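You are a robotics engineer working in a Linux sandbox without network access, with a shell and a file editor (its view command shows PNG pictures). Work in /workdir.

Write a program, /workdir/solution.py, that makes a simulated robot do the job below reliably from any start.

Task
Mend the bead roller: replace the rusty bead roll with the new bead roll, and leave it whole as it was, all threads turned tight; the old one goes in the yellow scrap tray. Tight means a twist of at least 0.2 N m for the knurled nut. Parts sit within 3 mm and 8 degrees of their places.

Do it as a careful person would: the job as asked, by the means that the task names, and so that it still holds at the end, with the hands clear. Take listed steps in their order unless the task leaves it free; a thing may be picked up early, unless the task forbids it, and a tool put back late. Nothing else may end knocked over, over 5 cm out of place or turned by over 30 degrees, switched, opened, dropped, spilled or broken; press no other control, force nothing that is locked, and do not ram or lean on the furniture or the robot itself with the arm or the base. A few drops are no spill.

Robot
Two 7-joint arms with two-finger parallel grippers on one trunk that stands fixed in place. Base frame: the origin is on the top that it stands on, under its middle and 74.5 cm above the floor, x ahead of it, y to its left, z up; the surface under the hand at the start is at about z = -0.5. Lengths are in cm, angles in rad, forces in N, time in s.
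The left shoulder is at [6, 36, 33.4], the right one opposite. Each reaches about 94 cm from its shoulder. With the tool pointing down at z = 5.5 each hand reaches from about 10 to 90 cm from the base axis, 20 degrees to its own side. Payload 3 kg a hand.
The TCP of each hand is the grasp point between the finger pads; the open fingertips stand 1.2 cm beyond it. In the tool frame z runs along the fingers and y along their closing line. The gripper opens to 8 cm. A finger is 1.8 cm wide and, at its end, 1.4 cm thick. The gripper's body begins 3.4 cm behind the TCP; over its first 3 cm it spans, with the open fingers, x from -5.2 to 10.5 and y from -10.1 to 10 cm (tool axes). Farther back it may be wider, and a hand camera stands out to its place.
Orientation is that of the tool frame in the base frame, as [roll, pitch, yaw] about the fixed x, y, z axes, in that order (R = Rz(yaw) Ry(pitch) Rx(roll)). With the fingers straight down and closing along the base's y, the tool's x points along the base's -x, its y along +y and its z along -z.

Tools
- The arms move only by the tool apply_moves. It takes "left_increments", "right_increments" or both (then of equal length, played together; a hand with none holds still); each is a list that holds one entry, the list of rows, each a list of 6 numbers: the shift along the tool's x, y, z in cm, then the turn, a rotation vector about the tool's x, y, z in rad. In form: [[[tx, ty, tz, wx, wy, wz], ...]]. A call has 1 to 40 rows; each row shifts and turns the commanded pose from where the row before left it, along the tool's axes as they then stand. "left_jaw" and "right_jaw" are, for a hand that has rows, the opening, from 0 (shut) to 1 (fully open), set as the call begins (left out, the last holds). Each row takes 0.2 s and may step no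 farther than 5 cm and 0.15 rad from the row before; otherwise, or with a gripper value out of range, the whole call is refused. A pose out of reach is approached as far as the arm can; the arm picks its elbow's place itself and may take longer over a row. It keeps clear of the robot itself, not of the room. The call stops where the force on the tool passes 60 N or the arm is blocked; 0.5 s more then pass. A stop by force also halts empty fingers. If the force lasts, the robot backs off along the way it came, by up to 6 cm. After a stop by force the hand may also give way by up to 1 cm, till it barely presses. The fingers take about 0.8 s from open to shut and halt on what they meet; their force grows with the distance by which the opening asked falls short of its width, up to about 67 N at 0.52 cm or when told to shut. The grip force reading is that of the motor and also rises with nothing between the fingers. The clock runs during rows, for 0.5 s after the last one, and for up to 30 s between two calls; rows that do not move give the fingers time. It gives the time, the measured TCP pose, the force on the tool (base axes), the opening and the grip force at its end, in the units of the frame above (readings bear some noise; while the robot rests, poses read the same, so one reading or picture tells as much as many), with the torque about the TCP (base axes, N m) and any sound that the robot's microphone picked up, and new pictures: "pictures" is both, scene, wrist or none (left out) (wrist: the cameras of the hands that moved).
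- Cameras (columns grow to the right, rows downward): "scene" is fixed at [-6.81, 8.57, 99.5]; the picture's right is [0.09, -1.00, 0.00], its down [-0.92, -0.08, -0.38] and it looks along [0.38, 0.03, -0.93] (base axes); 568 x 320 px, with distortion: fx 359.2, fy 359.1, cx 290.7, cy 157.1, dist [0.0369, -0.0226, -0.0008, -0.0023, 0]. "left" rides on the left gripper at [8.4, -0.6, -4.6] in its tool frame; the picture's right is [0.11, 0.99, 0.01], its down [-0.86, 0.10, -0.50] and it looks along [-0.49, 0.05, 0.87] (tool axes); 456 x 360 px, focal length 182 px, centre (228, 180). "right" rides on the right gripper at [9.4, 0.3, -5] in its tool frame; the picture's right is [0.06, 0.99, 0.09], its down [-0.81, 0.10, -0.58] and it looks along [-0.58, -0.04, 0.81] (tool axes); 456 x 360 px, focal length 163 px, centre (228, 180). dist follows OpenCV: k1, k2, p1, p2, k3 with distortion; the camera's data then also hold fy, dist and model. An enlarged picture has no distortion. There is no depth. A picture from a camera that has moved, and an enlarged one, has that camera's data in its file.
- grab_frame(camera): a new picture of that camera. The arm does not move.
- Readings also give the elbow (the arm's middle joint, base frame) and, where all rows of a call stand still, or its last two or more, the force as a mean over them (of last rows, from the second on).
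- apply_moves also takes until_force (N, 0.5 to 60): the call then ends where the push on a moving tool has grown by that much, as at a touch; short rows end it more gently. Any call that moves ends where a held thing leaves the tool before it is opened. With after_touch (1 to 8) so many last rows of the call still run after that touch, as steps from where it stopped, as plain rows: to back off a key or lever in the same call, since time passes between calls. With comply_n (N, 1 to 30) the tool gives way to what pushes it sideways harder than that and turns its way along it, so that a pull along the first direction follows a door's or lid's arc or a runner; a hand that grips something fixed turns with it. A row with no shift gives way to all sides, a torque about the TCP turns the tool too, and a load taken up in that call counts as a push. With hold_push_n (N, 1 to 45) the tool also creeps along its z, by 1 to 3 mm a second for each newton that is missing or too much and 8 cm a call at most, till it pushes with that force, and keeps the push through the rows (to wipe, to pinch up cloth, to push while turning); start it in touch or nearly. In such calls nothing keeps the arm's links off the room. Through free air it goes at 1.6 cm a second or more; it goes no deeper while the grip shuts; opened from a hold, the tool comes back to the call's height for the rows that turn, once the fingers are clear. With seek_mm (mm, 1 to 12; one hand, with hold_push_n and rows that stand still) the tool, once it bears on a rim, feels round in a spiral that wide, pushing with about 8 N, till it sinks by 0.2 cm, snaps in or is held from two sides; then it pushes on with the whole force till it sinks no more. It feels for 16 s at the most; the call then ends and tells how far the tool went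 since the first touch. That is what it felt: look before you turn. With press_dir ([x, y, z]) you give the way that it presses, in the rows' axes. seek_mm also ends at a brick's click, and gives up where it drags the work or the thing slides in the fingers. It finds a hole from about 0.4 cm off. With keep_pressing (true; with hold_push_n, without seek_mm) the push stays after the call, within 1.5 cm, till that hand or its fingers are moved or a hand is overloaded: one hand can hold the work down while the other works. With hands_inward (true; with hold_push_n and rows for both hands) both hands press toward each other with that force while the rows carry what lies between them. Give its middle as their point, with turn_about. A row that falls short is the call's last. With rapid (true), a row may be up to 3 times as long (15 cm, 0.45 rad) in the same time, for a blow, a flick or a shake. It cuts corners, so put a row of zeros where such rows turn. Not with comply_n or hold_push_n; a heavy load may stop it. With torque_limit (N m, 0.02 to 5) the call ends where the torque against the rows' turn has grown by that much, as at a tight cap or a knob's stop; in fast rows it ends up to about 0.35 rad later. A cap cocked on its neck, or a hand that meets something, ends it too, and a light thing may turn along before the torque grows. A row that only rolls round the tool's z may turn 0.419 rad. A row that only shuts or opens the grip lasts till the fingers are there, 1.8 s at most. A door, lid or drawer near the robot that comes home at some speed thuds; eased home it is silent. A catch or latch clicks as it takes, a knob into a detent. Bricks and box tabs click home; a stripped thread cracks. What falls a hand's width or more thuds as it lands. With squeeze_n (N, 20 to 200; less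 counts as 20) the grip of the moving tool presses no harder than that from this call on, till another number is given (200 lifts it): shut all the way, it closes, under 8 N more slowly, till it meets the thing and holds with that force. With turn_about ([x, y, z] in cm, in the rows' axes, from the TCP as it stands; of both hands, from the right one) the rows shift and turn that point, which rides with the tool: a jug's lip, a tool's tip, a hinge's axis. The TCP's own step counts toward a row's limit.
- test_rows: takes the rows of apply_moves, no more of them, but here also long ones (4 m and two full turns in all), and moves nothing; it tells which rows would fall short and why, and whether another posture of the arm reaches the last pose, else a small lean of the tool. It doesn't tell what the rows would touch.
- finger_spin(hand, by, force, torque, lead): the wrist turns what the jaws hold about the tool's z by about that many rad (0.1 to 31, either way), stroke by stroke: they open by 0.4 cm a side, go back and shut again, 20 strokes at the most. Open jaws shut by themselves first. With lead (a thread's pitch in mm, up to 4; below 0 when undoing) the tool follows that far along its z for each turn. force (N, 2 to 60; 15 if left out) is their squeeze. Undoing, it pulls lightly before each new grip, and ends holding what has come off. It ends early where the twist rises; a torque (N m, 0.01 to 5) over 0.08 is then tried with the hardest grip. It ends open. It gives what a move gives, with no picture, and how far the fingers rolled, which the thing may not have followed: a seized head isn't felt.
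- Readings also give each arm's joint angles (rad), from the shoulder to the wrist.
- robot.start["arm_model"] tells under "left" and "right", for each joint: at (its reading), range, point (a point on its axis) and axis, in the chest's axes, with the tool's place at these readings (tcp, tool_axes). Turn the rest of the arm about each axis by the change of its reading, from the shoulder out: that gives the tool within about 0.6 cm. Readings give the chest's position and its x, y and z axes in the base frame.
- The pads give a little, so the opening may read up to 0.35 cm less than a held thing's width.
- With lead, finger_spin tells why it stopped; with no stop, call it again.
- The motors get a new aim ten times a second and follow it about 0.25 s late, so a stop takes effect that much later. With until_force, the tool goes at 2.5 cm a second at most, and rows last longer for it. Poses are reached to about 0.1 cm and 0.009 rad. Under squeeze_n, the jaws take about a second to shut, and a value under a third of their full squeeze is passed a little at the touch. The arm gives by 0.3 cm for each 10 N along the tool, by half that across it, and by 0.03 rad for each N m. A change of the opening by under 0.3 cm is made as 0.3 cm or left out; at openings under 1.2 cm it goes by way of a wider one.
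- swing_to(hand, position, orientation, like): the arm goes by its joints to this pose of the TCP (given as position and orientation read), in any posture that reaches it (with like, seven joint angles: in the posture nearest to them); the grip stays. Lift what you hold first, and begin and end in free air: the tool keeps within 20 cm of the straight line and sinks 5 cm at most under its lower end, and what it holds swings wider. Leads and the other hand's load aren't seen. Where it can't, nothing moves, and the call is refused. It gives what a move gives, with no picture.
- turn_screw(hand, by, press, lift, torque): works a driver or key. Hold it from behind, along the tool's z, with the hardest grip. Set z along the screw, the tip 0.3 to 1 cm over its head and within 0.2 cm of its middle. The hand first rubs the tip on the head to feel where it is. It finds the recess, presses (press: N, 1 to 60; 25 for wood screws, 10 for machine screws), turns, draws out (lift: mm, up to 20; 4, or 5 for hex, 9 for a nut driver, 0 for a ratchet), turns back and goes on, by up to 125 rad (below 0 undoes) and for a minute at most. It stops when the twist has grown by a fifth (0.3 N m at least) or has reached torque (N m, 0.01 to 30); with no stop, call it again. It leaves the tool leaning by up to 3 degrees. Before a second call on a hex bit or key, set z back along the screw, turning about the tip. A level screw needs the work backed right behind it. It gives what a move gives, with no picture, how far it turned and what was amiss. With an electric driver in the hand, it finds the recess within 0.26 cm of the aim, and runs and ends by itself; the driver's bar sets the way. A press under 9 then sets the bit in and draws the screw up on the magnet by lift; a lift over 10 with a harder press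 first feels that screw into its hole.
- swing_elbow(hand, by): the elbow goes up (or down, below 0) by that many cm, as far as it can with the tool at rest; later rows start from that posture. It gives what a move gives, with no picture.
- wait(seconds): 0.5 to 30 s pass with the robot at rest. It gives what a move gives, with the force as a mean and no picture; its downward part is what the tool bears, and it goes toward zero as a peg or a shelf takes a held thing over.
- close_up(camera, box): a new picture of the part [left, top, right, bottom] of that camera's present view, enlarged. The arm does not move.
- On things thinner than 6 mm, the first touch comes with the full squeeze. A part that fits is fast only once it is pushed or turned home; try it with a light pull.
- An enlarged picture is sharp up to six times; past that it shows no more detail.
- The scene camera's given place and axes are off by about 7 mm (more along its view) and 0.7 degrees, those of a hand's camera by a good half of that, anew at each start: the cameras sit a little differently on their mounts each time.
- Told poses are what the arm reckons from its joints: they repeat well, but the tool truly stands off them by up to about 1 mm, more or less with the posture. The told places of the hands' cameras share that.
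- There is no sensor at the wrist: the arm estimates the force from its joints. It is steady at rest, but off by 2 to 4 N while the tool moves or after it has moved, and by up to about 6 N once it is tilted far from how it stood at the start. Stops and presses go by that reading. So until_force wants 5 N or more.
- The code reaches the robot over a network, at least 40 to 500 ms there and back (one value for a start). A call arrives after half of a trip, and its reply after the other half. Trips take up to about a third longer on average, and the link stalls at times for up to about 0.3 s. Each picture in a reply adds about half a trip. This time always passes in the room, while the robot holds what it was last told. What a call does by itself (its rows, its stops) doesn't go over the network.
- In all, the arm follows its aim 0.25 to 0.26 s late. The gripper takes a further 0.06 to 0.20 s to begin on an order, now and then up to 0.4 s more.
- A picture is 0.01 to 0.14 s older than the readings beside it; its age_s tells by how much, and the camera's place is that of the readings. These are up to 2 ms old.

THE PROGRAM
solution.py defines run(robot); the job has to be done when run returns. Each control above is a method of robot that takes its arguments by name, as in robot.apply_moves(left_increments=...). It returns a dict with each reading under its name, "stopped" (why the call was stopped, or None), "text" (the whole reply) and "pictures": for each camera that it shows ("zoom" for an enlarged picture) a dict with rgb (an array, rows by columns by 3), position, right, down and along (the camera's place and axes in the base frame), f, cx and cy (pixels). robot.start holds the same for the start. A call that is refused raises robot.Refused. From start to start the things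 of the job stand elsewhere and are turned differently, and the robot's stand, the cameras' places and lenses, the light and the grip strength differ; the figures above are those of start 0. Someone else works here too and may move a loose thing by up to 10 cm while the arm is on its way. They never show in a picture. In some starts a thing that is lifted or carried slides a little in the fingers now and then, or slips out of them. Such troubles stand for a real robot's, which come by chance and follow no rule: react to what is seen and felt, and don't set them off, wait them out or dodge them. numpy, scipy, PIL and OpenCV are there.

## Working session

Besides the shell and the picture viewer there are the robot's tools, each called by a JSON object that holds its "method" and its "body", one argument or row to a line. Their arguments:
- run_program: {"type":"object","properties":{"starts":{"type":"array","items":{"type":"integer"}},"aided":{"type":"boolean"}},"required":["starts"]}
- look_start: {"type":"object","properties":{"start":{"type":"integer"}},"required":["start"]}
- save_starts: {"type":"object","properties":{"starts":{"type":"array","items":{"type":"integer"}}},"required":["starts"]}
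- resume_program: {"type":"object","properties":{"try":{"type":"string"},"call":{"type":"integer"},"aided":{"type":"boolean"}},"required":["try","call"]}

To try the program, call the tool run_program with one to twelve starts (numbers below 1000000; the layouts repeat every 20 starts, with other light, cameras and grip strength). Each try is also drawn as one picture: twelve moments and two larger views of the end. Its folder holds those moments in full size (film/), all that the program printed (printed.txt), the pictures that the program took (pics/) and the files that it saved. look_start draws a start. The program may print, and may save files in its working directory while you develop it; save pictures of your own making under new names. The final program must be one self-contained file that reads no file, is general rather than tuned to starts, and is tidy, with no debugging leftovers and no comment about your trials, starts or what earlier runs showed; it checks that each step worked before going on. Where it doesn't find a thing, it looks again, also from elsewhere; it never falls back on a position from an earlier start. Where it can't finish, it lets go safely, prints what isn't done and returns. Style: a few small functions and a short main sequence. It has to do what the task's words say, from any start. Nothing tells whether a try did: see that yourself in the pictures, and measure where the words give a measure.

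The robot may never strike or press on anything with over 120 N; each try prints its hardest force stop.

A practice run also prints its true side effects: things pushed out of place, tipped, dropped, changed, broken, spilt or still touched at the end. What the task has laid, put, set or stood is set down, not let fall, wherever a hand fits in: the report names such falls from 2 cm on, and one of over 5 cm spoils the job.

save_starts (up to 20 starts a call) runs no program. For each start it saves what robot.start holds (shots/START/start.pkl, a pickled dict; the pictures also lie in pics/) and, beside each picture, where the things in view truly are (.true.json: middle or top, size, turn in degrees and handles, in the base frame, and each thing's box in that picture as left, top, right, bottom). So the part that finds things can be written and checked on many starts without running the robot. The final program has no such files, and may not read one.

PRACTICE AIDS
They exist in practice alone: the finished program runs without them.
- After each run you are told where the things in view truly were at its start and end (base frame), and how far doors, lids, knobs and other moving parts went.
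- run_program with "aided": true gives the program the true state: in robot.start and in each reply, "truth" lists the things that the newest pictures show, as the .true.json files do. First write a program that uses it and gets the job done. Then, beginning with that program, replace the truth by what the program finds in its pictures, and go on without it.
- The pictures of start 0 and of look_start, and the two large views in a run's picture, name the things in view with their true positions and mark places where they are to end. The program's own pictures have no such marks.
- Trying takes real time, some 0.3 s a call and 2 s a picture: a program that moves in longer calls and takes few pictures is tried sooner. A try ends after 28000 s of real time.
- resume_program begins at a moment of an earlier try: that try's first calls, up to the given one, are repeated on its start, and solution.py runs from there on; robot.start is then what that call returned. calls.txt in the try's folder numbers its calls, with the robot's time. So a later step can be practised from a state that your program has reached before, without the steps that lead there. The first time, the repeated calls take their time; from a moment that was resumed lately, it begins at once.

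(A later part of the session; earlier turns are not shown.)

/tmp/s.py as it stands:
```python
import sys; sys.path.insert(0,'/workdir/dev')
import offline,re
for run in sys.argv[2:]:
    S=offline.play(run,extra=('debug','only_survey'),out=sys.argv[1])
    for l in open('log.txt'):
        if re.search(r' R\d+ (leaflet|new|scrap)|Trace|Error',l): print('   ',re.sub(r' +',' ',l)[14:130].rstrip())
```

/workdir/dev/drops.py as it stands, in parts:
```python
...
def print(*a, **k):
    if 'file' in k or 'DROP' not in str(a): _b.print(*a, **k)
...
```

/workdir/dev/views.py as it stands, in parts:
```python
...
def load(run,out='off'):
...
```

```bash
cd /workdir && sed -n 961,1290p solution.py
```

```text
    for x, y in (scene.at_work.pose[:2, 3], *SEARCH):
        for guess in list(scene.guesses(look_round(scene, np.array([x, y, 28])), thing)):
            if inspect(scene, thing, guess):
                if thing.last_seen is not None and np.cos(heading(thing.pose) - heading(thing.last_seen)) < 0:
                    thing.put(thing.pose @ level((0, 0, 0), np.pi))
                if isinstance(thing, Part) and -0.3 < scene.over_seat(thing) < thing.depth + 0.3:
                    thing.put(thing.pose, scene.frame)
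                return
    raise Trouble(f"the {thing.name} is nowhere to be seen")


def confirm(scene, thing, view):
    """Measures the thing from where the hand is. Gives how well it fits about where it was, or zero."""
    arm, was, is_part = view.arm, thing.local, isinstance(thing, Part)
    leeway = {arm: HELD, scene.frame: SEATED}.get(thing.carrier, LOOSE) if is_part else STANDING
    if thing.small:
        view.zoom = arm.look(apply(thing.pose, thing.corners))
    tries = [(was, leeway, NEAR), (was, np.multiply(leeway, 3), WIDE)]
    tries += [(slip @ was, leeway, NEAR) for slip in SLIPS if thing is arm.load]
    if is_part and not (thing.small or thing.carrier is scene.frame):
        tries += [(was @ move, np.multiply(leeway, 3), WIDE) for move in LENGTHWISE + ASKEW * (not thing.carrier)]
    merit, best = 0, was
    for start, *search in tries:
        thing.local = start
        score = scene.measure([view], thing, *search)
        if score > merit + 0.03:
            merit, best = score, thing.local
        if merit > WELL_BORNE_OUT * is_part:
            break
    thing.local = best
    return merit


def check(scene, *things):
    """Measures the things. One that has gone is found anew, and the step has to begin again."""
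    view = scene.at_work.look()
    for thing in things:
        was, there = place(thing.pose), confirm(scene, thing, view)
        if not there and thing is not view.arm.load:
            find(scene, thing)
        if not there or norm(place(thing.pose) - was) > 1.5:
            raise Trouble(f"the {thing.name} was not where it had been")


def overlook(scene):
    """Takes both hands over the table, calibrates their cameras and finds the large things. Gives the views."""
    right, left = scene.arms
    views = []
    for arm in scene.arms:
        arm.rise_to(35)
    for arm, lookout, opening in ((right, 2, 8), (left, 1, 8), (left, 0, 3), (right, 1, 3)):
        scene.at_work = arm
        arm.move(arm.lookouts[lookout], opening=opening)
        views.append(arm.look())
        arm.finger_views.append(arm.look(apply(arm.pose, box(1, opening / 2 + 1.6, (-2, TIP)))))
    for arm in scene.arms:
        calibrate_on_fingers(arm)
    for view in views:
        scene.note_mat(view)
    for thing in scene.things[:4]:
        guesses = list(scene.guesses(views, thing))
        if guesses and not scene.recognise(views, thing, guesses, UNSIZED):
            thing.put(guesses[0])
    return views


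def size_up(scene):
    """Looks at the roller from all round. Finds the height of the table, and gives the size of the roller."""
    frame = scene.frame
    views = look_round(scene, apply(frame.pose, (0, 0, 18)), apply(frame.pose, frame.corners))
    frame.reshape([piece * frame.span / 20 for piece in FRAME + [BAR[0] + (0, 0, 9.4)]])
    if not scene.measure(views, frame, UNSIZED[:7] + (0,), WIDE):
        frame.lose()
        raise Trouble("the bead roller was not where it had been")
    calibrate_on_frame(frame, scene.at_work, [view.zoom for view in views])
    frame.reshape([piece * frame.span / 20 for piece in FRAME])
    scene.height, scene.home = frame.pose[2, 3], frame.pose
    for thing in set(scene.stands) & set(scene.known()):
        thing.put(raised(thing.pose, scene.height - thing.pose[2, 3]))
    return frame.span / 20


# ---------------------------------------------------------------- taking and putting

SLACK = 1.2
YAWS = np.arange(24) * np.pi / 12
PITCHES = np.linspace(-0.575, 0.925, 13)
APPROACH = [pose((0, 0, -by)) for by in (0, 3.5, 7)]
ELBOW_ROOM = [pose(shift) for shift in box(0.7, 0.7, [0])]
TOO_HARD = 30


def best_way(scene, arm, ways, part, prices, shut=False):
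    """The cost and the index of the easiest way for a hand at the part. A way is the poses that need room."""
    points, hands = hand_points(0 if shut else part.width + SLACK, arm.load), ways[:, 0]
    prices = prices + 10 * arm.strain(ways).max(axis=1) ** 2 + 0.1 * abs(arm.twist(hands)) + 1e4 * (lean(hands) > 1)
    prices += 3 * (14 - scene.leaflet.gaps(arm.forearm(hands)).min(axis=1)).clip(0)
    return cheapest(prices, lambda n: TOO_HARD * crowding(scene, apply(ways[n], points), 0.15, part)
                    + 15 * crowding(scene, apply(ways[n], HAND_SKIN), 1, part))


def best_arm(scene, ways, part, prices, shut=False):
    """The cost and the index of the easiest of the ways for either arm, and that arm."""
    options = [(*best_way(scene, arm, ways, part, prices + arm.side, shut), arm) for arm in scene.arms]
    return min(options, key=lambda option: option[0])


def choose_grip(scene, part, goal=None, twist=None, grips=None):
    """The cost, the arm and the grip that best suit the part where it is and, if there is one, at the goal."""
    best = np.inf, None, None
    for arm, grip in itertools.product(scene.arms, grips or part.grips):
        here = part.pose @ part.turns @ grip
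        prices = 10 * lean(here) ** 2 + abs(grip[0, 3]) + 1 + arm.side
        if twist is not None:
            prices += 8 * abs(arm.twist(here) - twist)
        if min(prices + 10 * arm.strain(here) ** 2) < best[0]:
            cost, n = best_way(scene, arm, here[:, None] @ APPROACH, part, prices)
            if goal is not None and cost < best[0]:
                there = raised(goal, 0.3) @ part.turns @ grip
                cost += best_way(scene, arm, there[:, None] @ APPROACH, part, 10 * lean(there) ** 2)[0]
            best = min(best, (cost, arm, part.turns[n] @ grip), key=lambda option: option[0])
    return best


def reach_for(scene, part, cost, arm, grip):
    """Brings the open hand round the part, looking at it on the way."""
    if cost > 2 * TOO_HARD:
        part.lose()
        raise Trouble(f"no hand can get at the {part.name}")
    near = [thing for thing in scene.stands if thing.gaps(apply(part.pose, part.skin)).min() < 2.5]
    travel(scene, arm, drawn_back(part.pose @ grip, 7), opening=part.width + SLACK)
    for way in ((6, 5, 4, 3), (2.4, 1.8, 1.3, 0.9, 0.55, 0.3, 0.12, 0)):
        check(scene, *near, part)
        hands = [drawn_back(part.pose @ grip, by) for by in way]
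        arm.follow(hands, until_force=9)
        if norm(place(arm.pose) - place(hands[-1])) > 0.5:
            arm.move(drawn_back(arm.pose, 5))
            arm.beyond_reach.append(hands[-1])
            if scene.tray in near:
                scene.tray.lose()
            raise Trouble(f"the hand met something on its way to the {part.name}")


def let_go(arm, part):
    arm.follow([arm.pose, drawn_back(arm.pose, 2), drawn_back(arm.pose, 4)], opening=part.width + SLACK)


def shut_on(arm, part, rows=(), squeeze=None, **options):
    """Shuts the jaws on the part and runs the rows."""
    arm.play([STILL, *rows], opening=0, squeeze_n=squeeze or part.squeeze, **options)
    if arm.opening < 0.4:
        let_go(arm, part)
        part.lose()
        raise Trouble(f"the fingers missed the {part.name}")


def lift(arm, part, grip):
    """Draws up the part that the jaws have shut on, and so lined up between them."""
    miss = place(inv(arm.pose) @ part.pose @ grip)
    arm.load, part.carrier, part.local = part, arm, pose(miss * (1, 0, 1)) @ inv(grip)
    if not arm.move(raised(arm.pose, part.depth + 0.5), stride=0.5, until_force=15):
        let_go(arm, arm.unload())
        part.lose()
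        raise Trouble(f"the {part.name} does not come free")


def pick_up(scene, part, cost, arm, grip):
    reach_for(scene, part, cost, arm, grip)
    shut_on(arm, part)
    lift(arm, part, grip)
    confirm(scene, part, arm.look())
    return arm


def take(scene, part, goal):
    """Gives the arm that holds the part fit for the goal. A part that lies badly for that is first laid elsewhere."""
    if isinstance(part.carrier, Arm):
        return part.carrier
    if not (part.carrier or part.small) and choose_grip(scene, part, goal)[0] > TOO_HARD / 3:
        put_on_mat(scene, pick_up(scene, part, *choose_grip(scene, part)))
    return pick_up(scene, part, *choose_grip(scene, part, goal))


def lower(arm, hand, beyond=0.6):
    """Lowers the hand to that pose, or so far beyond, till it feels a touch. Gives how high over it that is."""
    height = arm.pose[2, 3] - hand[2, 3] - 0.2
    heights = [*np.arange(height, 0.5, -0.3), *np.arange(min(height, 0.4), -0.7, -0.12)]
    arm.follow([raised(hand, h) for h in heights if h > -beyond] + [raised(hand, -beyond)], until_force=6)
    return arm.pose[2, 3] - hand[2, 3]


def headroom(part, hands):
    """How far hands that open round the part may sink from these poses before they come too near a floor at zero."""
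    return np.minimum(apply(hands, hand_points(part.width + SLACK))[..., 2].min(axis=-1) - 0.1,
                      apply(hands, HAND_SKIN)[..., 2].min(axis=-1) - 0.4)


def lies_in_hand(arm):
    """How the held part may be set down: upright, or else as it hangs now or from an upright hand."""
    part = arm.load
    return ([lie for lie in part.lies[0] @ part.turns if lie[0, 0] > 0.99 and lean(lie @ inv(part.local)) < 0.7]
            or [part.resting(hand @ part.local) for hand in (arm.pose, pointing((0, 0, 0), 0))])


def release(scene, arm):
    """Lets go of the part, and looks how it has come to lie."""
    part = arm.unload()
    let_go(arm, part)
    settled = min(part.pose @ part.turns, key=tilt)
    if tilt(settled) < 0.5:
        part.put(level(scene.floor(apply(settled, [part.middle]))[0], heading(settled)) @ part.lies[0])
    if confirm(scene, part, arm.look()) < 1.1:
        find(scene, part)


def set_down(scene, arm, spots, prices, stands=(), lies=None, swings=(pose(),)):
    """Sets the held part down on the best of the spots."""
    part, lies = arm.load, np.array(lies or lies_in_hand(arm))
    goals = np.vstack([spread(spots, YAWS, lie) for lie in lies])
    hands = raised(goals, 0.8) @ inv(part.local)
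    falls = 0.3 * apply(lies, [part.middle])[:, 0, 2] - headroom(part, lies @ inv(part.local)).clip(None, 0)
    prices = np.repeat(prices + 10 * falls[:, None], len(YAWS))
    prices += 10 * lean(hands) ** 2 + abs(arm.twist(hands) - arm.twist(arm.pose))
    ways = np.hstack([hands[:, None] @ swings, ELBOW_ROOM @ hands[:, None]])
    goal = goals[best_way(scene, arm, ways, part, prices)[1]]
    travel(scene, arm, raised(goal, 4.5) @ inv(part.local))
    if stands:
        check(scene, *stands)
    confirm(scene, part, arm.look())
    hand = goal @ inv(part.local)
    beyond = min(0.6, headroom(part, part.resting(goal) @ inv(part.local)))
    if lean(hand) > 1.1 or not arm.move(raised(hand, 2), until_force=9) or lower(arm, hand, beyond) > 1.5:
        arm.beyond_reach.append(hand)
        raise Trouble(f"the {part.name} cannot be set down there")
    release(scene, arm)


def cramp(scene, part, spots):
    """For each of the spots, how far the room round it falls short of what a hand needs at the part."""
    return sum((part.span / 2 + min(4.3 + np.ptp(thing.corners[:, 2]) / 4, 14.5) - thing.gaps(spots)).clip(0) ** 2 / 3
               for thing in scene.known([part]))


def put_on_mat(scene, arm, **how):
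    """Lays the held part on the bare mat, close by, within easy reach and with room round it."""
    part = arm.load
    free = (TABLE % 3 == 0).all(axis=1) & (scene.room > min(part.span / 2 + 2, scene.room.max() - 2.5))
    spots = TABLE[free] + (0, 0, scene.height)
    prices = (0.25 * norm(spots - place(arm.pose)) + 0.7 * (part.span / 2 + 7 - scene.room[free]).clip(0)
              + 20 * arm.strain(arm.upright_at(spots)) + cramp(scene, part, spots))
    set_down(scene, arm, spots, prices, **how)


# ---------------------------------------------------------------- parts that have fallen

def sections(part):
    """The middle and the points of a small part, or of each of a few cuts across a long one."""
    for along in box([0] if part.small else (0, -2, 2, -5, 5), [0], [0]):
        yield apply(part.pose, part.middle + along), apply(part.pose, part.points * (part.small, 1, 1) + along)


def leaning_grips(part):
    """Hand poses at each of the PITCHES that close across the part, however it lies."""
    axes = np.vstack([(part.pose @ turn)[:3, :3].T for turn in part.turns]) if part.small else [
        unit(np.cross(part.pose[:3, 0], (0, 0, 1)))]
    yaws = {round(np.arctan2(y, x) + side * np.pi / 2, 2) for x, y, z in axes if abs(z) < 0.6 for side in (-1, 1)}
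    yaws.update(YAWS if part.small else ())
    hands = []
    for middle, section in sections(part):
        for yaw, pitch, gap in itertools.product(yaws, PITCHES, (0.25, 0.75)[:1 + (np.ptp(section[:, 2]) > 1.7)]):
            height = section[:, 2].min() + gap + (TIP - PAD) * np.cos(pitch) + 0.85 * abs(np.sin(pitch))
            hands.append(drawn_back(pointing((*middle[:2], height), yaw, pitch), PAD))
    return np.array(hands)


def way_out(scene, part):
    """The shifts, from none on, along the clear straight way that leaves the part with the most room."""
    body, middle = apply(raised(part.pose, 0.3), part.skin), apply(part.pose, part.middle)
    shifts = upright([(0, far) for far in (4, 7, 10)])
    ways = np.array([[pose(t * shift) for t in np.linspace(0, 1, 5)] for shift in shifts])
    prices = cramp(scene, part, middle + shifts) + 10 * (scene.table.distance(middle + shifts) + 6).clip(0)
    return ways[cheapest(prices + 0.2 * norm(shifts),
                         lambda n: TOO_HARD * crowding(scene, apply(ways[n, 1:], body), 0.2, part))[1]]


def dragging_hands(part, ahead):
    """Hand poses, with their prices, that set the shut fingers behind the part or else press them on its top."""
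    for n, (middle, section) in enumerate(sections(part)):
        top = np.append(middle[:2], section[:, 2].max() - 0.7)
        tips = middle - ahead * (2 + max((middle - section) @ ahead)), top - 1.4 * ahead, top + 0.7 * ahead
        for (k, tip), yaw, pitch in itertools.product(enumerate(tips), YAWS, np.arange(-2, 4) / 4):
            yield pointing(tip, yaw, pitch) @ pose((0.85 * np.sign(pitch), 0, -TIP)), 2 * n + 3 * k + 8 * pitch ** 2


def drag_out(scene, part):
    """Slides a part that no hand can take into the open."""
    way = way_out(scene, part)
    hands, prices = map(np.array, zip(*dragging_hands(part, unit(place(way[-1])))))
    cost, n, arm = best_arm(scene, way @ hands[:, None], part, prices, shut=True)
    if cost > 2 * TOO_HARD:
        part.lose()
        raise Trouble(f"no hand can get at the {part.name}")
    travel(scene, arm, drawn_back(raised(hands[n], 1.3), 6), opening=0)
    check(scene, part)
    arm.move(raised(hands[n], 1.3), stride=0.3, until_force=9)
    start = hands[n] if arm.move(hands[n], stride=0.08, until_force=6) else raised(arm.pose, -0.35)
    arm.follow([start, *arm.path(start, way[-1] @ start, stride=0.3)], until_force=25)
    arm.move(drawn_back(arm.pose, 4), stride=1)
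    part.lose()


def turn_over(scene, part):
    """Takes a fallen part as best it can, and sets it on the mat as nearly upright as the hand's leaning allows."""
    hands = leaning_grips(part)
    ends = np.array([pointing((0, 0, 0), 0, pitch) for pitch in PITCHES]
                    + [pose(turn=(np.pi + roll, 0, 0)) for roll in (-0.35, 0.35)])
    held = inv(hands) @ part.pose
    points, axes, ups = apply(held, part.points), (held[:, None] @ part.turns)[..., :3, :3], ends[:, 2, :3].T
    tilts = np.arccos((axes[..., 2] @ ups).max(axis=1).clip(-1, 1))
    gaps = ((points @ ups).min(axis=1) - headroom(part, ends)).clip(0)
    outcomes = np.interp(tilts, (0, 0.4, 0.6, 1.7 if part.small else 1.2, np.pi), (0, 5, 19, 22, 120))
    outcomes += 10 * gaps + 0.4 * lean(ends)
    askew = np.arccos(abs(axes[..., 1, :]).max(axis=(1, 2)).clip(0, 1))
    too_wide = (abs(points[..., 1]).max(axis=1) + 0.15 - (part.width + SLACK) / 2).clip(0)
    prices = outcomes.min(axis=1) + 15 * askew + 100 * too_wide + 2 * lean(hands) + norm(points.mean(axis=1)) ** 1.6
    cost, n, arm = best_arm(scene, hands[:, None] @ APPROACH, part, prices)
    end = outcomes[n].argmin()
    if cost - outcomes[n, end] > TOO_HARD:
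        return drag_out(scene, part)
    pick_up(scene, part, cost - prices[n], arm, inv(held[n]))
```

```bash
cd /workdir && sed -n 1291,1590p solution.py
```

```text
    swings = [pose(), *inv(ends[end]) @ ends[1:-2:5]] if tilts[n, end] > 0.4 else [pose()]
    put_on_mat(scene, arm, lies=[part.resting(ends[end] @ part.local)], swings=swings)


def scrapped(scene, part):
    """Whether the part is the rusty roll, and lies in the tray."""
    ends = apply(inv(scene.tray.pose) @ raised(part.pose, -1), box(5, [0], [0]))
    return part.colour == "rust" and scene.tray.bounds.distance(ends).max() < 0


def set_right(scene, part):
    """Sees to it that a loose part is found, and that it lies upright where a hand can take it."""
    for _ in range(8):
        if part.lost:
            find(scene, part)
        upright = tilt(part.pose @ part.turns).min() < 0.2
        if part.carrier or scrapped(scene, part) or upright and choose_grip(scene, part)[0] < TOO_HARD:
            return
        turn_over(scene, part)
    raise Trouble(f"the {part.name} does not stay upright")


# ---------------------------------------------------------------- the steps of the job

STROKE, TIGHT, FIRMLY = 3.77, 0.2, 1.2
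# How the hand shifts its aim, in its own axes, after each time that a part has missed its seat.
NUDGES = [(x, y, 0) for x, y in ((0, 0), (0.1, 0), (-0.1, 0), (0, 0.1), (0, -0.1), (0.2, 0), (-0.2, 0), (0, 0))]


def lay_aside(scene, part):
    if part.carrier or scene.frame.gaps(apply(part.pose, part.skin)).min() < 1:
        put_on_mat(scene, take(scene, part, scene.seat(part)))


def scrap(scene, roll):
    if scrapped(scene, roll) and choose_grip(scene, roll)[0] > TOO_HARD / 3:
        return
    tray = scene.tray
    arm = take(scene, roll, raised(tray.pose, 4))
    spots = scene.floor(apply(tray.pose, box((-2, 0, 2), (-1.5, 0, 1.5), [0])))
    set_down(scene, arm, spots, norm(spots - place(tray.pose)), [tray])
    if not scrapped(scene, roll):
        raise Trouble("the rusty roll does not lie in the tray")


def guide_in(scene, arm, part, stop=0.0, twist=None):
    """Lowers the held part to that height over its seat, by sight and then by touch. Tells whether it stops there."""
    def hand_at(height):
        return raised(scene.seat(part) @ turn, height) @ inv(part.local)

    hands = raised(scene.seat(part), stop) @ part.turns @ inv(part.local)
    off_twist = 0 if twist is None else 8 * abs(arm.twist(hands) - twist)
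    turn = part.turns[best_way(scene, arm, hands[:, None], part, 10 * lean(hands) ** 2 + off_twist)[1]]
    travel(scene, arm, hand_at(part.depth + 3.5))
    for height in (1.3, 0.5):
        check(scene, scene.frame, part)
        arm.move(hand_at(part.depth + height), stride=0.5, until_force=9)
    check(scene, scene.frame)
    for _ in range(3):
        height = lower(arm, hand_at(stop) @ pose(NUDGES[part.misses]))
        if not 0.3 < height < part.depth - 1:
            break
    part.misses += abs(height) > 0.4
    return abs(height) <= 0.4


def check_seated(scene, part):
    check(scene, scene.frame, part)
    if abs(scene.over_seat(part)) > 0.3:
        raise Trouble(f"the {part.name} is not in its seat")


def fit(scene, part):
    if part.carrier is scene.frame and abs(scene.over_seat(part)) < 0.2:
        return
    arm = take(scene, part, scene.seat(part))
    if not guide_in(scene, arm, part):
        arm.move(raised(arm.pose, part.depth + 1), stride=0.5)
        raise Trouble(f"the {part.name} has not gone home")
    let_go(arm, arm.unload(scene.frame))
    check_seated(scene, part)


def turning(angle, step=0.419, lead=PITCH):
    """Rows that roll the hand by that angle, tightening if it is positive, and follow the thread."""
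    n = int(np.ceil(abs(angle) / step))
    return [[0, 0, lead * angle / n / (2 * np.pi), 0, 0, angle / n]] * n


def pressing(depth):
    """Rows that bear down on the nut, which keeps the roller from turning along, or that let up again."""
    return [STILL] * 2 + [[0, 0, depth / 8, 0, 0, 0]] * 8


def stroke(arm, nut, rows, **options):
    """Grips the nut and turns it, and keeps count of its height."""
    before = arm.twist(arm.pose)
    shut_on(arm, nut, rows, **options)
    nut.local = raised(nut.local, (arm.twist(arm.pose) - before) * PITCH / (2 * np.pi))


def swing_back(arm, nut, twist):
    """Opens the jaws, and takes the hand back to that twist and to the height at which it grips the nut."""
    sunk = float((nut.pose @ nut.grips[0] - arm.pose)[2, 3])
    rows = [STILL, [0, 0, -sunk * (abs(sunk) > 0.12), 0, 0, 0]] + turning(float(arm.twist(arm.pose) - twist), lead=0)
    arm.play(rows, opening=nut.width + SLACK)


def holds_fast(arm):
    """Tries what the jaws hold with a light pull."""
    before = arm.pose[2, 3]
    arm.play([[0, 0, -0.3, 0, 0, 0]])
    if arm.pose[2, 3] - before > 0.15:
        return False
    arm.play([[0, 0, 0.3, 0, 0, 0]])
    return True


def unscrew(scene, nut):
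    cost, arm, grip = choose_grip(scene, nut, twist=-STROKE / 2)
    reach_for(scene, nut, cost, arm, grip)
    for _ in range(3 if (nut.local - nut.seat)[2, 3] < nut.depth - 0.25 else 0):
        stroke(arm, nut, pressing(FIRMLY) + turning(-STROKE / 6, 0.07) + pressing(-FIRMLY), squeeze=200)
        if not arm.stopped:
            break
    for n in range(18):
        swing_back(arm, nut, -STROKE / 2)
        if n == 0:
            check(scene, scene.frame)
        stroke(arm, nut, turning(-STROKE))
        if (n >= 5 or scene.over_seat(nut) > nut.depth) and not holds_fast(arm):
            nut.put(arm.pose @ inv(grip))
            return lift(arm, nut, grip)
    let_go(arm, nut)
    raise Trouble("the knurled nut does not come off")


def take_off(scene, nut):
    if nut.carrier is scene.frame:
        unscrew(scene, nut)
    lay_aside(scene, nut)


def start_thread(scene, nut):
    arm = take(scene, nut, scene.seat(nut))
    on_stud = guide_in(scene, arm, nut, nut.depth, STROKE / 2)
    if on_stud:
        onto_stud = [0, 0, float(max(0, (nut.pose - scene.seat(nut))[2, 3] - nut.depth) + 0.1), 0, 0, 0]
        arm.play([onto_stud] + turning(STROKE), turn_about=place(nut.local).tolist())
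    if not on_stud or not holds_fast(arm):
        arm.move(raised(arm.pose, 2))
        raise Trouble("the knurled nut has not caught its thread")
    let_go(arm, arm.unload(scene.frame))
    nut.local = raised(nut.seat, nut.depth - 0.15)


def twist_home(scene, arm, nut, felt):
    """One stroke in small steps. Tells whether the nut gets tight: it resists, or the pressed roller turns along."""
    stood, roller = scene.frame.pose, [thing for thing in scene.known() if thing.colour == scene.frame.colour]
    shut_on(arm, nut, pressing(FIRMLY), squeeze=200)
    for row in turning(STROKE, 0.2):
        if arm.stopped or not arm.play([row]):
            return False
        felt.append(arm.torque)
        scene.frame.put(stood)
        scene.snap([arm.look()], roller, place(nut.pose), np.linspace(-0.3, 0.3, 5), np.linspace(-0.25, 0.1, 36))
        turns_along = heading(inv(stood) @ scene.frame.pose) < -0.05
        resists = np.mean(felt[-2:]) - np.percentile(felt, 25) > 1.65 * TIGHT
        if turns_along or resists:
            break
    arm.play(([] if turns_along else turning(0.1, 0.04)) + pressing(-FIRMLY))
    return turns_along or resists


def screw_on(scene, nut):
    """Runs the nut nearly down with a light grip, and tightens it with a hard one."""
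    if nut.carrier is not scene.frame:
        start_thread(scene, nut)
    cost, arm, grip = choose_grip(scene, nut, twist=STROKE / 2)
    reach_for(scene, nut, cost, arm, grip)
    for _ in range(14):
        angle = min(STROKE, ((nut.local - nut.seat)[2, 3] - 0.16) * 2 * np.pi / PITCH)
        if angle > 0.5:
            stroke(arm, nut, turning(float(angle)), squeeze=20, torque_limit=0.3)
            swing_back(arm, nut, STROKE / 2)
    felt = []
    for _ in range(6):
        if twist_home(scene, arm, nut, felt):
            let_go(arm, nut)
            return check_seated(scene, nut)
        swing_back(arm, nut, STROKE / 2)
    let_go(arm, nut)
    raise Trouble("the knurled nut does not get tight")


def slide_roller(scene, bar, goal):
    """Takes most of the roller's weight by its bar and slides it to the goal, unless it stands about there."""
    def astray():
        return norm(apply(goal, frame.corners) - apply(frame.pose, frame.corners)).max()

    frame = scene.frame
    if astray() < 1.5:
        return
    grips = [pose((x, 0, 0)) @ grip for x in (0, -3, 3) for grip in bar.grips]
    cost, arm, grip = choose_grip(scene, bar, grips=grips)
    reach_for(scene, bar, cost, arm, grip)
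    shut_on(arm, bar, squeeze=200)
    frame.put(frame.pose, arm)
    way = arm.path(arm.pose, goal @ inv(frame.local), stride=0.3)
    arm.follow([raised(hand, 0.4) for hand in [arm.pose, *way]] + way[-1:], until_force=50)
    frame.put(level((*frame.pose[:2, 3], scene.height), heading(frame.pose)))
    let_go(arm, bar)
    check(scene, frame)
    if astray() > 1.5:
        raise Trouble("the bead roller has not slid all the way")


def bring_within_reach(scene, bar):
    """If a nut is too near the foot of an arm to be turned, slides the roller a little way over the bare mat."""
    frame, steps = scene.frame, np.arange(-10, 11, 2)
    shifts = box(steps, steps, [0])
    goals = scene.home @ spread(shifts, [0], pose())
    prices = 0.5 * norm(shifts * (1, 1.5, 0)) + 4 * shifts.any(axis=1)
    for spots in apply(goals, box(0.4 * frame.span, [0], [11])).swapaxes(0, 1):
        prices += 30 * np.min([arm.strain(arm.upright_at(spots)) for arm in scene.arms], axis=0) ** 2
    others = [thing for thing in scene.known([frame]) if thing.carrier is not frame]
    with_hand = np.vstack([frame.skin] + mirrored([upright([(14, 11)], 0.4 * frame.span)]))
    _, best = cheapest(prices, lambda n: shifts[n].any() * sum(
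        10 * max(0, 3 - thing.gaps(apply(goals[n], with_hand)).min()) for thing in others))
    slide_roller(scene, bar, goals[best])


def put_back(scene, bar):
    slide_roller(scene, bar, scene.home)


def attempt(step, scene, *parts):
    """Does a step. If it goes wrong, the hand is emptied and the step begins anew from what is then seen."""
    for failures in range(8):
        if failures % 4 == 0:
            for arm in scene.arms:
                arm.beyond_reach.clear()
        try:
            if failures and scene.at_work.load:
                put_on_mat(scene, scene.at_work)
            for thing in (scene.frame, scene.tray):
                if thing.lost and step not in (overlook, withdraw):
                    find(scene, thing)
            for part in parts:
                set_right(scene, part)
            return step(scene, *parts)
        except (Trouble, scene.at_work.robot.Refused) as trouble:
            if failures == 7:
                raise
            print(f"Trying again: {trouble}.")


def survey(scene):
    """Finds everything on the table, and gives the parts."""
    views = attempt(overlook, scene)
    nuts, bar, keepers, old, new = make_parts(attempt(size_up, scene))
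    for part in (*nuts, bar, *keepers, old):
        part.put(scene.seat(part), scene.frame)
    scene.things += [*nuts, bar, *keepers, old, new]
    if not scene.recognise(views, new, list(scene.guesses(views, new)), LOOSE):
        find(scene, new)
    return nuts, bar, keepers, old, new


def withdraw(scene):
    """Sets down what a hand may still hold, and takes it clear of the work."""
    arm = scene.at_work
    if arm.load:
        put_on_mat(scene, arm)
    travel(scene, scene.at_work, scene.at_work.lookouts[0])


def mend(scene, steps):
    """Lists the steps, and strikes each off when it is done."""
    nuts, bar, keepers, old, new = survey(scene)
    steps += [(bring_within_reach, bar)] + [(take_off, nut) for nut in nuts]
    steps += [(lay_aside, part) for part in (bar, *keepers)] + [(scrap, old)]
    steps += [(fit, part) for part in (new, *keepers, bar)] + [(screw_on, nut) for nut in nuts] + [(put_back, bar)]
    while steps:
        attempt(steps[0][0], scene, steps[0][1])
        del steps[0]


def run(robot):
    scene, steps = Scene(robot), []
    try:
        mend(scene, steps)
        print("The bead roller is mended.")
    except Exception as trouble:
        left = ", ".join(f"{step.__name__.replace('_', ' ')} ({part.name})" for step, part in steps)
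        print(f"Giving up: {trouble}. Not done: {left or 'the whole job'}.")
    try:
        attempt(withdraw, scene)
    except Exception as trouble:
        print(f"The hands are not clear: {trouble}.")
```

```bash
cd /workdir && wc -l runs/044_start207/calls.txt && head -5 runs/044_start207/calls.txt | cut -c1-300; grep -n -i "stop\|touch\|push" runs/044_start207/calls.txt | cut -c1-260 | head -30; ls runs/044_start207/pics | wc -l; ls runs/044_start207/pics | head; sed -n 1,60p dev/lg.py
```

```text
528 runs/044_start207/calls.txt
1 0.8 s apply_moves
2 3.2 s apply_moves
3 3.4 s grab_frame
4 3.5 s close_up
5 5.3 s apply_moves
430
000_left.json
000_left.png
000_right.json
000_right.png
000_scene.json
000_scene.png
003_right.json
003_right.png
004_zoom.json
004_zoom.png
"""lg.py RUN from to : compact log lines;  lg.py RUN t [before after]: around troubles"""
import sys,re
L=open('/workdir/runs/%s/log.txt'%sys.argv[1]).read().split('\n')
def short(l,q='q' in sys.argv):
    if not q: l=re.sub(r' q \[.*?\]','',l)
    l=re.sub(r'stopped in row (\d+) \(\w+ hand\): ',r'STOP\1 ',l).replace('the force on the tool changed by as much as was asked','touch')
    l=re.sub(r'; the commanded pose.*','',l).replace('apply_ ','').replace("'",'').replace('until_force','uf').replace('squeeze_n','sq').replace('right_','').replace('left_','').replace('torque_limit','tl')
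    return re.sub(r' +',' ',l).replace('[ ','[').replace(' ]',']')[:210]
if sys.argv[2]=='t':
    b,a=int(sys.argv[3]),int(sys.argv[4]); keep=set(); n=0
    for i,l in enumerate(L):
        if 'TROUBLE' in l and n<int((sys.argv+[99])[5]): keep|=set(range(max(0,i-b),min(len(L),i+a+1))); n+=1
    for i in sorted(keep): print(('' if i-1 in keep else '--\n')+short(L[i]))
else:
    for l in L:
        w=l.split()
        if len(w)>1 and w[1].isdigit() and int(sys.argv[2])<=int(w[1])<=int(sys.argv[3]): print(short(l))
```

```bash
cd /workdir && cat dev/debug.py; cat dev/drops.py; cat dev/build.py
```

```text
# ================================================================ debugging wrapper (development only)
import time as _time, pickle as _pickle, traceback as _tb, os as _os
np.set_printoptions(precision=2, suppress=True, linewidth=200)
_D = dict(clock=0, calls=0, truth=[], n=0, depth=0, pics=0, quiet=0, shares=[])
_LOG = open('log.txt', 'w'); _REC = open('replies.pkl', 'wb')
def _log(*a):
    print('%6.1f %3d' % (_D['clock'], _D['calls']), ' ' * _D['depth'], *a, file=_LOG, flush=True)
_NAMES = {'bead roller': 'bead roller frame', 'keeper': 'bearing keeper', 'rusty roll': 'rusty bead roll', 'new roll': 'new bead roll', 'leaflet': 'bead roller leaflet'}
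def _err(thing):
    if thing.lost: return 'lost'
    c = apply(thing.pose, thing.middle)
    ts = [t for t in _D['truth'] if t['name'] == _NAMES.get(thing.name, thing.name) and 'centre' in t]
    if not ts: return 'at %s' % c
    t = min(ts, key=lambda t: norm(c - t['centre']))
    return 'ERR %s yaw %.0f tilt %s/%.0f' % (c - t['centre'], np.degrees(wrap(2 * (heading(thing.pose) - np.radians(t['yaw']))) / 2), t['tilt'], np.degrees(tilt(thing.pose)))
def _record(k, kw, r):
    r = dict(r); r['pictures'] = {c: {a: b for a, b in p.items() if a != 'rgb'} for c, p in (r.get('pictures') or {}).items()}
    _pickle.dump((k, kw, r), _REC); _REC.flush()
class _Robot:
    def __init__(s, r): s.r = r; s.start = r.start; s.Refused = r.Refused; _record('start', {}, r.start)
    def __getattr__(s, k):
        f = getattr(s.r, k)
        def g(**kw):
            try: r = f(**kw)
            except s.Refused as e:
                _log('!! REFUSED', k, e); _record(k, kw, dict(refused=str(e))); raise
            _record(k, kw, r); _D['calls'] += 1; _D['clock'] = r.get('clock', _D['clock'])
            if r.get('pictures'):
                _D['pics'] += 1; names = {t['name'] for t in r.get('truth') or []}
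                _D['truth'] = (r.get('truth') or []) + [t for t in _D['truth'] if t['name'] not in names]
            else:
                h = kw.get('hand') or ('left' if 'left_increments' in kw else 'right')
                if h + '_position' in r:
                    rows = kw.get(h + '_increments', [[]])[0]
                    _log('.', k[:6], h[0], len(rows), {a: (round(b, 2) if isinstance(b, float) else b) for a, b in kw.items() if 'incr' not in a and a not in ('hand', 'turn_about', 'position', 'orientation', 'like')} or '', np.array(r[h + '_position']), 'F', np.array(r[h + '_ft_force']), 'Mz', r[h + '_moment'][2], 'w', r[h + '_gripper_width'], 'q', np.array(r[h + '_joint angles']), (r['stopped'] or '')[:150], *[l for l in r['text'].split('\n') if 'sound' in l or 'heard' in l or 'short' in l])
            return r
        return g
def _trace(name):
    f = globals()[name]
    def g(*a, **k):
        _log('>', name, *[x.name for x in a if isinstance(x, (Thing, Arm))]); _D['depth'] += 1
        try:
            r = f(*a, **k)
            if isinstance(r, (bool, float, np.floating, np.bool_)): _log('=', name, round(float(r), 3))
            return r
        except Trouble as t:
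            if not hasattr(t, 'told'): t.told = 1; _log('!! TROUBLE', t)
            raise
        finally: _D['depth'] -= 1
    g.__name__ = name; globals()[name] = g
for _n in 'overlook size_up withdraw unscrew lay_aside scrap fit start_thread screw_on find inspect turn_over put_on_mat reach_for lift lower holds_fast guide_in twist_home slide_roller drag_out'.split():
    if _n in globals(): _trace(_n)
_share = share
def share(*a):
    r = _share(*a); _D['shares'] = _D['shares'][-1:] + [r]; return r
_edge_votes = edge_votes
def edge_votes(view, things, which):
    _D['last'] = _D.get('last', [])[-3:] + [(view, things)]; return _edge_votes(view, things, which)
def _overlay(pairs, name):
    ims = []
    for view, things in pairs:
        im = (255 * (view.rgb / 255.) ** 0.7).astype(np.uint8)
        pts, nr = edge_points(view, things, 0, 3) if things else ([], [])
        if len(pts):
            px = view.pixels(apply(things[0][1], pts)); g, w = nearest_edges(view, px, nr, 3)
            for p, ok in zip(px.round().astype(int), (abs(g) < 1.2) & (w > 0.2)): im[p[1], p[0]] = (0, 255, 0) if ok else (255, 0, 0)
        ims.append(cv2.resize(im, (456, 360), interpolation=cv2.INTER_AREA) if len(pairs) > 1 else im)
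    cv2.imwrite(name, np.hstack(ims)[..., ::-1], [cv2.IMWRITE_JPEG_QUALITY, 92])
_measure = Scene.measure
def _m(self, views, thing, leeway, reaches=NEAR):
    before = thing.local.copy(); t = _time.process_time()
    ok = _measure(self, views, thing, leeway, reaches)
    if _D['quiet']:
        _D['tries'].append((round(float(ok), 2), np.array(_D['shares']), _err(thing))); return ok
    d = inv(before) @ thing.local; _D['n'] += 1
    _log('m%03d' % _D['n'], thing.name, 'OK' if ok else 'NO', getattr(thing.carrier, 'name', '-')[:5], 'sc', np.array(_D['shares']), 'd', place(thing.local) - place(before), np.round(turn_of(d), 3).tolist(), _err(thing), '%.1fs' % (_time.process_time() - t))
    _overlay(_D['last'][-len(views):], 'm%03d.jpg' % _D['n'])
    return ok
Scene.measure = _m
_recognise = Scene.recognise
def _r(self, views, thing, guesses, *a):
    t = _time.process_time(); _D['quiet'] += 1; _D['tries'] = []
    try: ok = _recognise(self, views, thing, guesses, *a)
    finally: _D['quiet'] -= 1
    _D['n'] += 1; tries = sorted(_D['tries'], key=lambda x: -x[1] @ (1, .45))
    _log('R%03d' % _D['n'], thing.name, 'OK' if ok else 'NO', len(guesses), len(tries), _err(thing), '%.1fs' % (_time.process_time() - t), *['%s' % x[1] for x in tries[:3]])
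    _overlay([(v.zoom, [] if thing.lost else [(thing.solids, v.zoom.from_base @ thing.pose)] + self.in_the_way(v.zoom, [thing])) for v in views], 'm%03d.jpg' % _D['n'])
    return ok
Scene.recognise = _r
_confirm = confirm
def confirm(scene, thing, view):
    before = thing.local.copy(); t = _time.process_time(); _D['quiet'] += 1; _D['tries'] = []
    try: ok = _confirm(scene, thing, view)
    finally: _D['quiet'] -= 1
    _D['n'] += 1; k = [n for n, x in enumerate(_D['tries']) if x[0] == round(float(ok), 2)][0]; d = inv(before) @ thing.local
    _log('m%03d' % _D['n'], thing.name, 'OK' if ok else 'NO', getattr(thing.carrier, 'name', '-')[:5], 'sc', _D['tries'][k][1], 'd', place(thing.local) - place(before), np.round(turn_of(d), 3).tolist(), _err(thing), '#%d' % k, '%.1fs' % (_time.process_time() - t))
    _overlay([(view.zoom, [(thing.solids, scene.seen_pose(view.zoom, thing))] + scene.in_the_way(view.zoom, [thing]))], 'm%03d.jpg' % _D['n'])
    return ok
_choose = choose_grip
def choose_grip(scene, part, *a, **k):
    t = _time.process_time(); cost, arm, grip = _choose(scene, part, *a, **k); h = part.pose @ grip
    _log('grip %.1f' % cost, arm.name, place(h), 'in part', place(grip), 'lean %.2f twist %.2f strain %.2f clear %.2f' % (lean(h), arm.twist(h), arm.strain(h), scene.clearance(apply(h, hand_points(part.width + SLACK)), [part])), '%.1fs' % (_time.process_time() - t))
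    return cost, arm, grip
_set_right = set_right
def set_right(scene, part):
    who = lambda c: c and (c.name if isinstance(c, Arm) else 'frame')
    _pickle.dump(dict(things=[([s.points.round(4) for s in t.solids] if n < 4 else None, t.local, who(t.carrier), t.last_seen) for n, t in enumerate(scene.things)], height=scene.height, home=scene.home, room=scene.room.astype('f2'), table=scene.table.points[ConvexHull(scene.table.points).vertices], at_work=scene.at_work.name, arms=[(a.mount, np.mean(a.told_mounts, axis=0), getattr(a, 'mat_hues', [])[:4]) for a in scene.arms], left=len(_D.get('steps', ()))), open('state%03d.pkl' % _D['calls'], 'wb'))
    return _set_right(scene, part)
_mend = mend
def mend(scene, steps):
    _D['steps'] = steps; return _mend(scene, steps)
_scene_init = Scene.__init__
def _i(self, robot):
    _D['scene'] = self; _scene_init(self, robot)
Scene.__init__ = _i
_run = run
def run(robot):
    t = _time.time()
    try: _run(_Robot(robot))
    except Exception: _log(_tb.format_exc()); print(_tb.format_exc()[-200:])
    print('clock %.0f calls %d pics %d real %.0f cpu %.0f' % (_D['clock'], _D['calls'], _D['pics'], _time.time() - t, _time.process_time()))

# practice probe: lets each part fall once per step somewhere along its (planned, clear) way, to exercise the recovery
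_rng = np.random.default_rng(); _follow = Arm.follow; _attempt = attempt
def attempt(step, scene, *parts):
    _D['drop'] = True
    return _attempt(step, scene, *parts)
def _f(self, poses, **options):
    if self.load and _D['drop'] and not options and len(poses) >= 3 and norm(place(poses[0] - poses[-1])[:2]) > 6:
        _D['drop'] = False; k = int(_rng.integers(0, len(poses) + 1))
        if k: _follow(self, poses[:k])
        part = self.unload(); part.lose()
        _follow(self, poses[k:k + 2], opening=part.width + 0.8)
        raise Trouble('DROP ' + part.name[:3])
    return _follow(self, poses, **options)
Arm.follow = _f
import builtins as _b
def print(*a, **k):
    if 'file' in k or 'DROP' not in str(a): _b.print(*a, **k)
_find = find
def find(scene, thing):
    try: return _find(scene, thing)
    except Trouble as t:
        if 'nowhere' in str(t): raise RuntimeError(str(t))
        raise
"""build.py [debug] [drops] [resume:RUN:CALL[:STEPS]]"""
import sys,glob,base64,zlib
s=''.join(open(f).read() for f in sorted(glob.glob('/workdir/dev/src/*.py')))
for a in sys.argv[1:]:
    a,*r=a.split(':')
    if r: s+='_STATE = %r; _STEPS = %s\n'%(base64.b64encode(zlib.compress(open('/workdir/runs/%s/state%03d.pkl'%(r[0],int(r[1])),'rb').read())),(r+[1])[2])
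    s+=open('/workdir/dev/%s.py'%a).read()
compile(s,'solution.py','exec'); open('/workdir/solution.py','w').write(s); print(s.count('\n'),'lines')
```

```bash
cd /workdir && python3 - <<'E'
import json,glob,numpy as np
calls={int(l.split()[0]):l.split()[1] for l in open('runs/044_start207/calls.txt')}
out=[]
for f in sorted(glob.glob('runs/044_start207/pics/*_right.json')+glob.glob('runs/044_start207/pics/*_left.json')):
    j=json.load(open(f)); n=int(f.split('/')[-1][:3])
    if 200<n<380: out.append('%d%s %s %s'%(n,f.split('_')[-1][0],calls.get(n),np.round(j['position'],0).astype(int).tolist()))
print(' | '.join(out))
E
```

```text
202r 433.3 [32, -33, 12] | 206l 442.1 [25, 19, 18] | 209l 452.0 [24, 19, 14] | 213l 458.8 [24, 19, 14] | 215l 464.2 [26, -6, 12] | 216l 464.3 [26, -6, 12] | 220l 472.1 [26, -6, 11] | 223l 474.7 [26, 41, 18] | 225l 478.9 [24, 40, 14] | 229l 484.5 [23, 40, 14] | 231l 484.9 [49, 56, 15] | 236l 490.9 [50, 56, 14] | 238l 495.3 [43, 52, 14] | 240l 495.7 [43, 52, 10] | 245l 501.6 [42, 52, 10] | 247l 504.3 [22, 17, 18] | 249l 507.2 [22, 18, 16] | 251l 507.5 [21, 18, 15] | 255l 516.4 [20, 17, 16] | 258r 518.1 [40, -28, 15] | 261r 522.8 [40, -28, 11] | 266r 530.0 [40, -28, 9] | 269r 536.9 [29, -4, 19] | 273r 545.0 [29, -4, 16] | 276r 548.8 [29, -4, 16] | 279r 553.5 [29, -4, 18] | 282r 557.3 [33, -33, 15] | 285r 561.2 [33, -33, 11] | 290r 575.1 [32, -33, 9] | 293r 581.4 [27, 5, 19] | 297r 586.4 [26, 5, 17] | 300r 589.6 [27, 5, 16] | 303r 592.9 [27, 5, 18] | 306r 597.5 [35, -42, 14] | 308r 599.4 [35, -42, 9] | 311r 604.4 [41, -36, 33] | 314r 607.7 [39, -27, 33] | 316r 612.5 [35, -42, 33] | 318r 616.4 [50, -39, 33] | 320r 617.7 [33, -38, 20] | 323r 622.4 [36, -29, 20] | 326r 628.9 [31, -43, 20] | 329r 631.6 [46, -42, 20] | 333r 637.2 [27, -44, 14] |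 337r 644.1 [33, -39, 17] | 339r 647.5 [31, -40, 13] | 343r 650.5 [30, -41, 13] | 345r 655.0 [35, -39, 15] | 349r 665.0 [37, -37, 14] | 351r 665.4 [32, -42, 13] | 353r 667.8 [32, -42, 9] | 358r 681.0 [32, -42, 8] | 360r 687.9 [28, 0, 20] | 362r 695.0 [28, 0, 18] | 364r 702.4 [28, 1, 17] | 367r 713.1 [28, 0, 19] | 370l 725.0 [32, 55, 13] | 373l 732.8 [31, 55, 9] | 378l 738.3 [31, 55, 8]
```

```bash
cd /workdir && python3 dev/lg.py 043_start117 296 345 | cut -c1-200
```

```text
 622.0 296 . r 2 {jaw: 0.48} [27.95 -9.13 9.14] F [-1.1 0.8 -2.] Mz -0.1 w 3.88 heard: thud
 622.0 296 !! TROUBLE DROP rus
 622.0 296 > find rusty roll
 623.5 297 . r 4 [27.96 -9.12 23.98] F [-1.4 0.1 -1.1] Mz -0.07 w 3.88 
 626.0 298 . r 9 {jaw: 0.62} [31.83 -1.09 27.93] F [-2.9 -1.5 -2.] Mz -0.18 w 5.0 
 629.6 300 . r 14 {jaw: 0.62} [31.85 -9.1 28.02] F [-0.5 2.5 -1.1] Mz -0.06 w 5.0 
 633.3 302 . r 14 {jaw: 0.62} [32.05 -9.12 28.02] F [-2.5 -0.3 -0.4] Mz -0.06 w 5.0 
 637.2 304 . r 15 {jaw: 0.62} [27.95 -9.11 28.] F [-0.3 -1.7 -1.1] Mz -0.05 w 5.0 
 637.2 305 > inspect rusty roll
 641.5 306 . r 14 {jaw: 0.62} [31.25 3.93 17.27] F [-0.1 0.9 -1.3] Mz -0.11 w 5.0 
 643.1 307 . r 5 [31.21 3.9 33.98] F [0.6 1.4 -1.7] Mz -0.13 w 5.0 
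 645.6 308 . swing_ r 0 [31.22 3.91 33.93] F [-1. 1.2 -2.1] Mz -0.05 w 5.0 
 647.2 309 . r 5 {jaw: 0.62} [31.18 3.96 17.32] F [-1.9 0.5 0.9] Mz -0.16 w 5.0 
 651.0 312 . r 14 {jaw: 0.62} [31.99 -3.95 17.29] F [-1.9 -0.4 -0.6] Mz -0.05 w 5.0 
 654.8 315 . r 14 {jaw: 0.62} [31.97 -3.99 17.31] F [0. 0.8 -0.9] Mz -0.11 w 5.0 
 658.8 318 . r 15 {jaw: 0.62} [27.98 -4.05 17.24] F [1. 0.3 1.] Mz -0.15 w 5.0 
 658.8 320 R049 rusty roll OK 4 4 ERR [0.05 0.01 0.13] yaw -0 tilt 5/4 1.6s [0.85 0.99] [0.86 0.98] [0.27 0.89]
 658.8 320 = inspect 1.0
 658.8 320 grip 87.5 right [25.03 -3.01 1.63] in part [2.43 0.04 0.27] lean 0.28 twist 0.83 strain 0.40 clear -0.09 14.8s
 658.8 320 > turn_over rusty roll
 658.8 320 > reach_for rusty roll right
 682.5 321 . r 7 {jaw: 0.53} [31.68 -5.32 9.13] F [0.3 0.2 -0.8] Mz -0.05 w 4.28 
 682.5 322 m050 bead roller OK - sc [0.91 0.82] d [0.04 0.04 0.] [0.0, 0.0, 0.003] ERR [0.06 -0.03 -0.04] yaw -0 tilt 0/0 #0 0.1s
 682.5 322 m051 scrap tray OK - sc [0.74 1.] d [0.11 -0.18 0.04] [0.0, 0.0, 0.05] ERR [0.06 0.36 0.04] yaw -0 tilt 0/0 #0 0.0s
 682.5 322 m052 rusty roll OK - sc [0.88 1.] d [-0.06 0.02 -0.08] [0.001, -0.009, -0.002] ERR [-0.01 0.03 0.05] yaw -1 tilt 5/4 #1 3.0s
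 688.1 323 . r 4 {uf: 9} [31.83 -5.35 4.96] F [-2.7 0.5 0.1] Mz -0.04 w 4.28 
 688.1 324 m053 bead roller OK - sc [0.82 0.86] d [0.05 -0.02 -0.03] [0.0, 0.0, -0.003] ERR [0.11 -0.04 -0.07] yaw -0 tilt 0/0 #0 0.1s
 688.1 324 m054 scrap tray OK - sc [0.62 1.] d [-0.16 -0. -0.07] [0.0, 0.0, -0.0] ERR [-0.1 0.36 -0.03] yaw -0 tilt 0/0 #0 0.0s
 688.1 324 m055 rusty roll OK - sc [0.87 0.99] d [0.07 -0.01 -0.01] [-0.0, 0.001, 0.003] ERR [0.06 0.02 0.05] yaw -0 tilt 5/4 #0 3.1s
 693.9 325 . r 8 {uf: 9} [32.11 -5.47 2.02] F [-1. -0.6 -0.1] Mz -0.13 w 4.28 
 699.5 326 . r 1 {sq: 45, jaw: 0.0} [32.09 -5.56 2.03] F [1.4 -2.9 0.3] Mz 0.31 w 1.94 
 699.5 326 > lift right rusty roll
 701.3 327 . r 6 {uf: 15} [32.08 -5.47 4.79] F [-2.2 1.9 -7.9] Mz -0.04 w 1.8 
 701.3 328 m056 rusty roll OK right sc [0.54 1.] d [-3. -0.15 -0.27] [-0.001, 0.002, -0.014] ERR [-3.37 -0.46 1.3] yaw 17 tilt 17/4 #27 1.9s
 701.3 328 > put_on_mat right
 706.9 329 . r 13 [52.98 -40.76 5.92] F [-1.1 0.2 -2.9] Mz -0.17 w 0.27 
 706.9 329 !! TROUBLE the rusty roll slipped out of the fingers
 706.9 329 > find rusty roll
 708.6 330 . r 5 [53.09 -40.75 24.05] F [0.1 -0.1 -4.4] Mz 0.01 w 0.27 
 711.9 331 . r 9 {jaw: 0.62} [59.32 -35.74 28.05] F [-1.1 1.8 -0.3] Mz -0.11 w 4.96 heard: thud
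 715.5 333 . r 14 {jaw: 0.62} [53.04 -40.73 27.95] F [-2.3 -0.1 0.4] Mz -0.1 w 4.96 
 719.2 335 . r 14 {jaw: 0.62} [53.03 -40.74 27.95] F [-1.1 -0.4 -1.2] Mz -0.14 w 4.96 
 722.8 337 . r 14 {jaw: 0.62} [53.02 -40.74 27.94] F [-0.8 -0.1 0.1] Mz 0.03 w 4.96 
 722.8 338 > inspect rusty roll
 727.1 339 . r 13 {jaw: 0.62} [32.49 4.11 17.09] F [-1.5 0.4 -0.1] Mz -0.03 w 4.96 
 731.1 342 . r 15 {jaw: 0.62} [37.1 -4.04 17.25] F [-1.3 0.4 -0.1] Mz 0.08 w 4.96 
 734.7 345 . r 13 {jaw: 0.62} [41.09 -8.04 17.24] F [-2.7 1.8 0.9] Mz -0.16 w 4.96 
```

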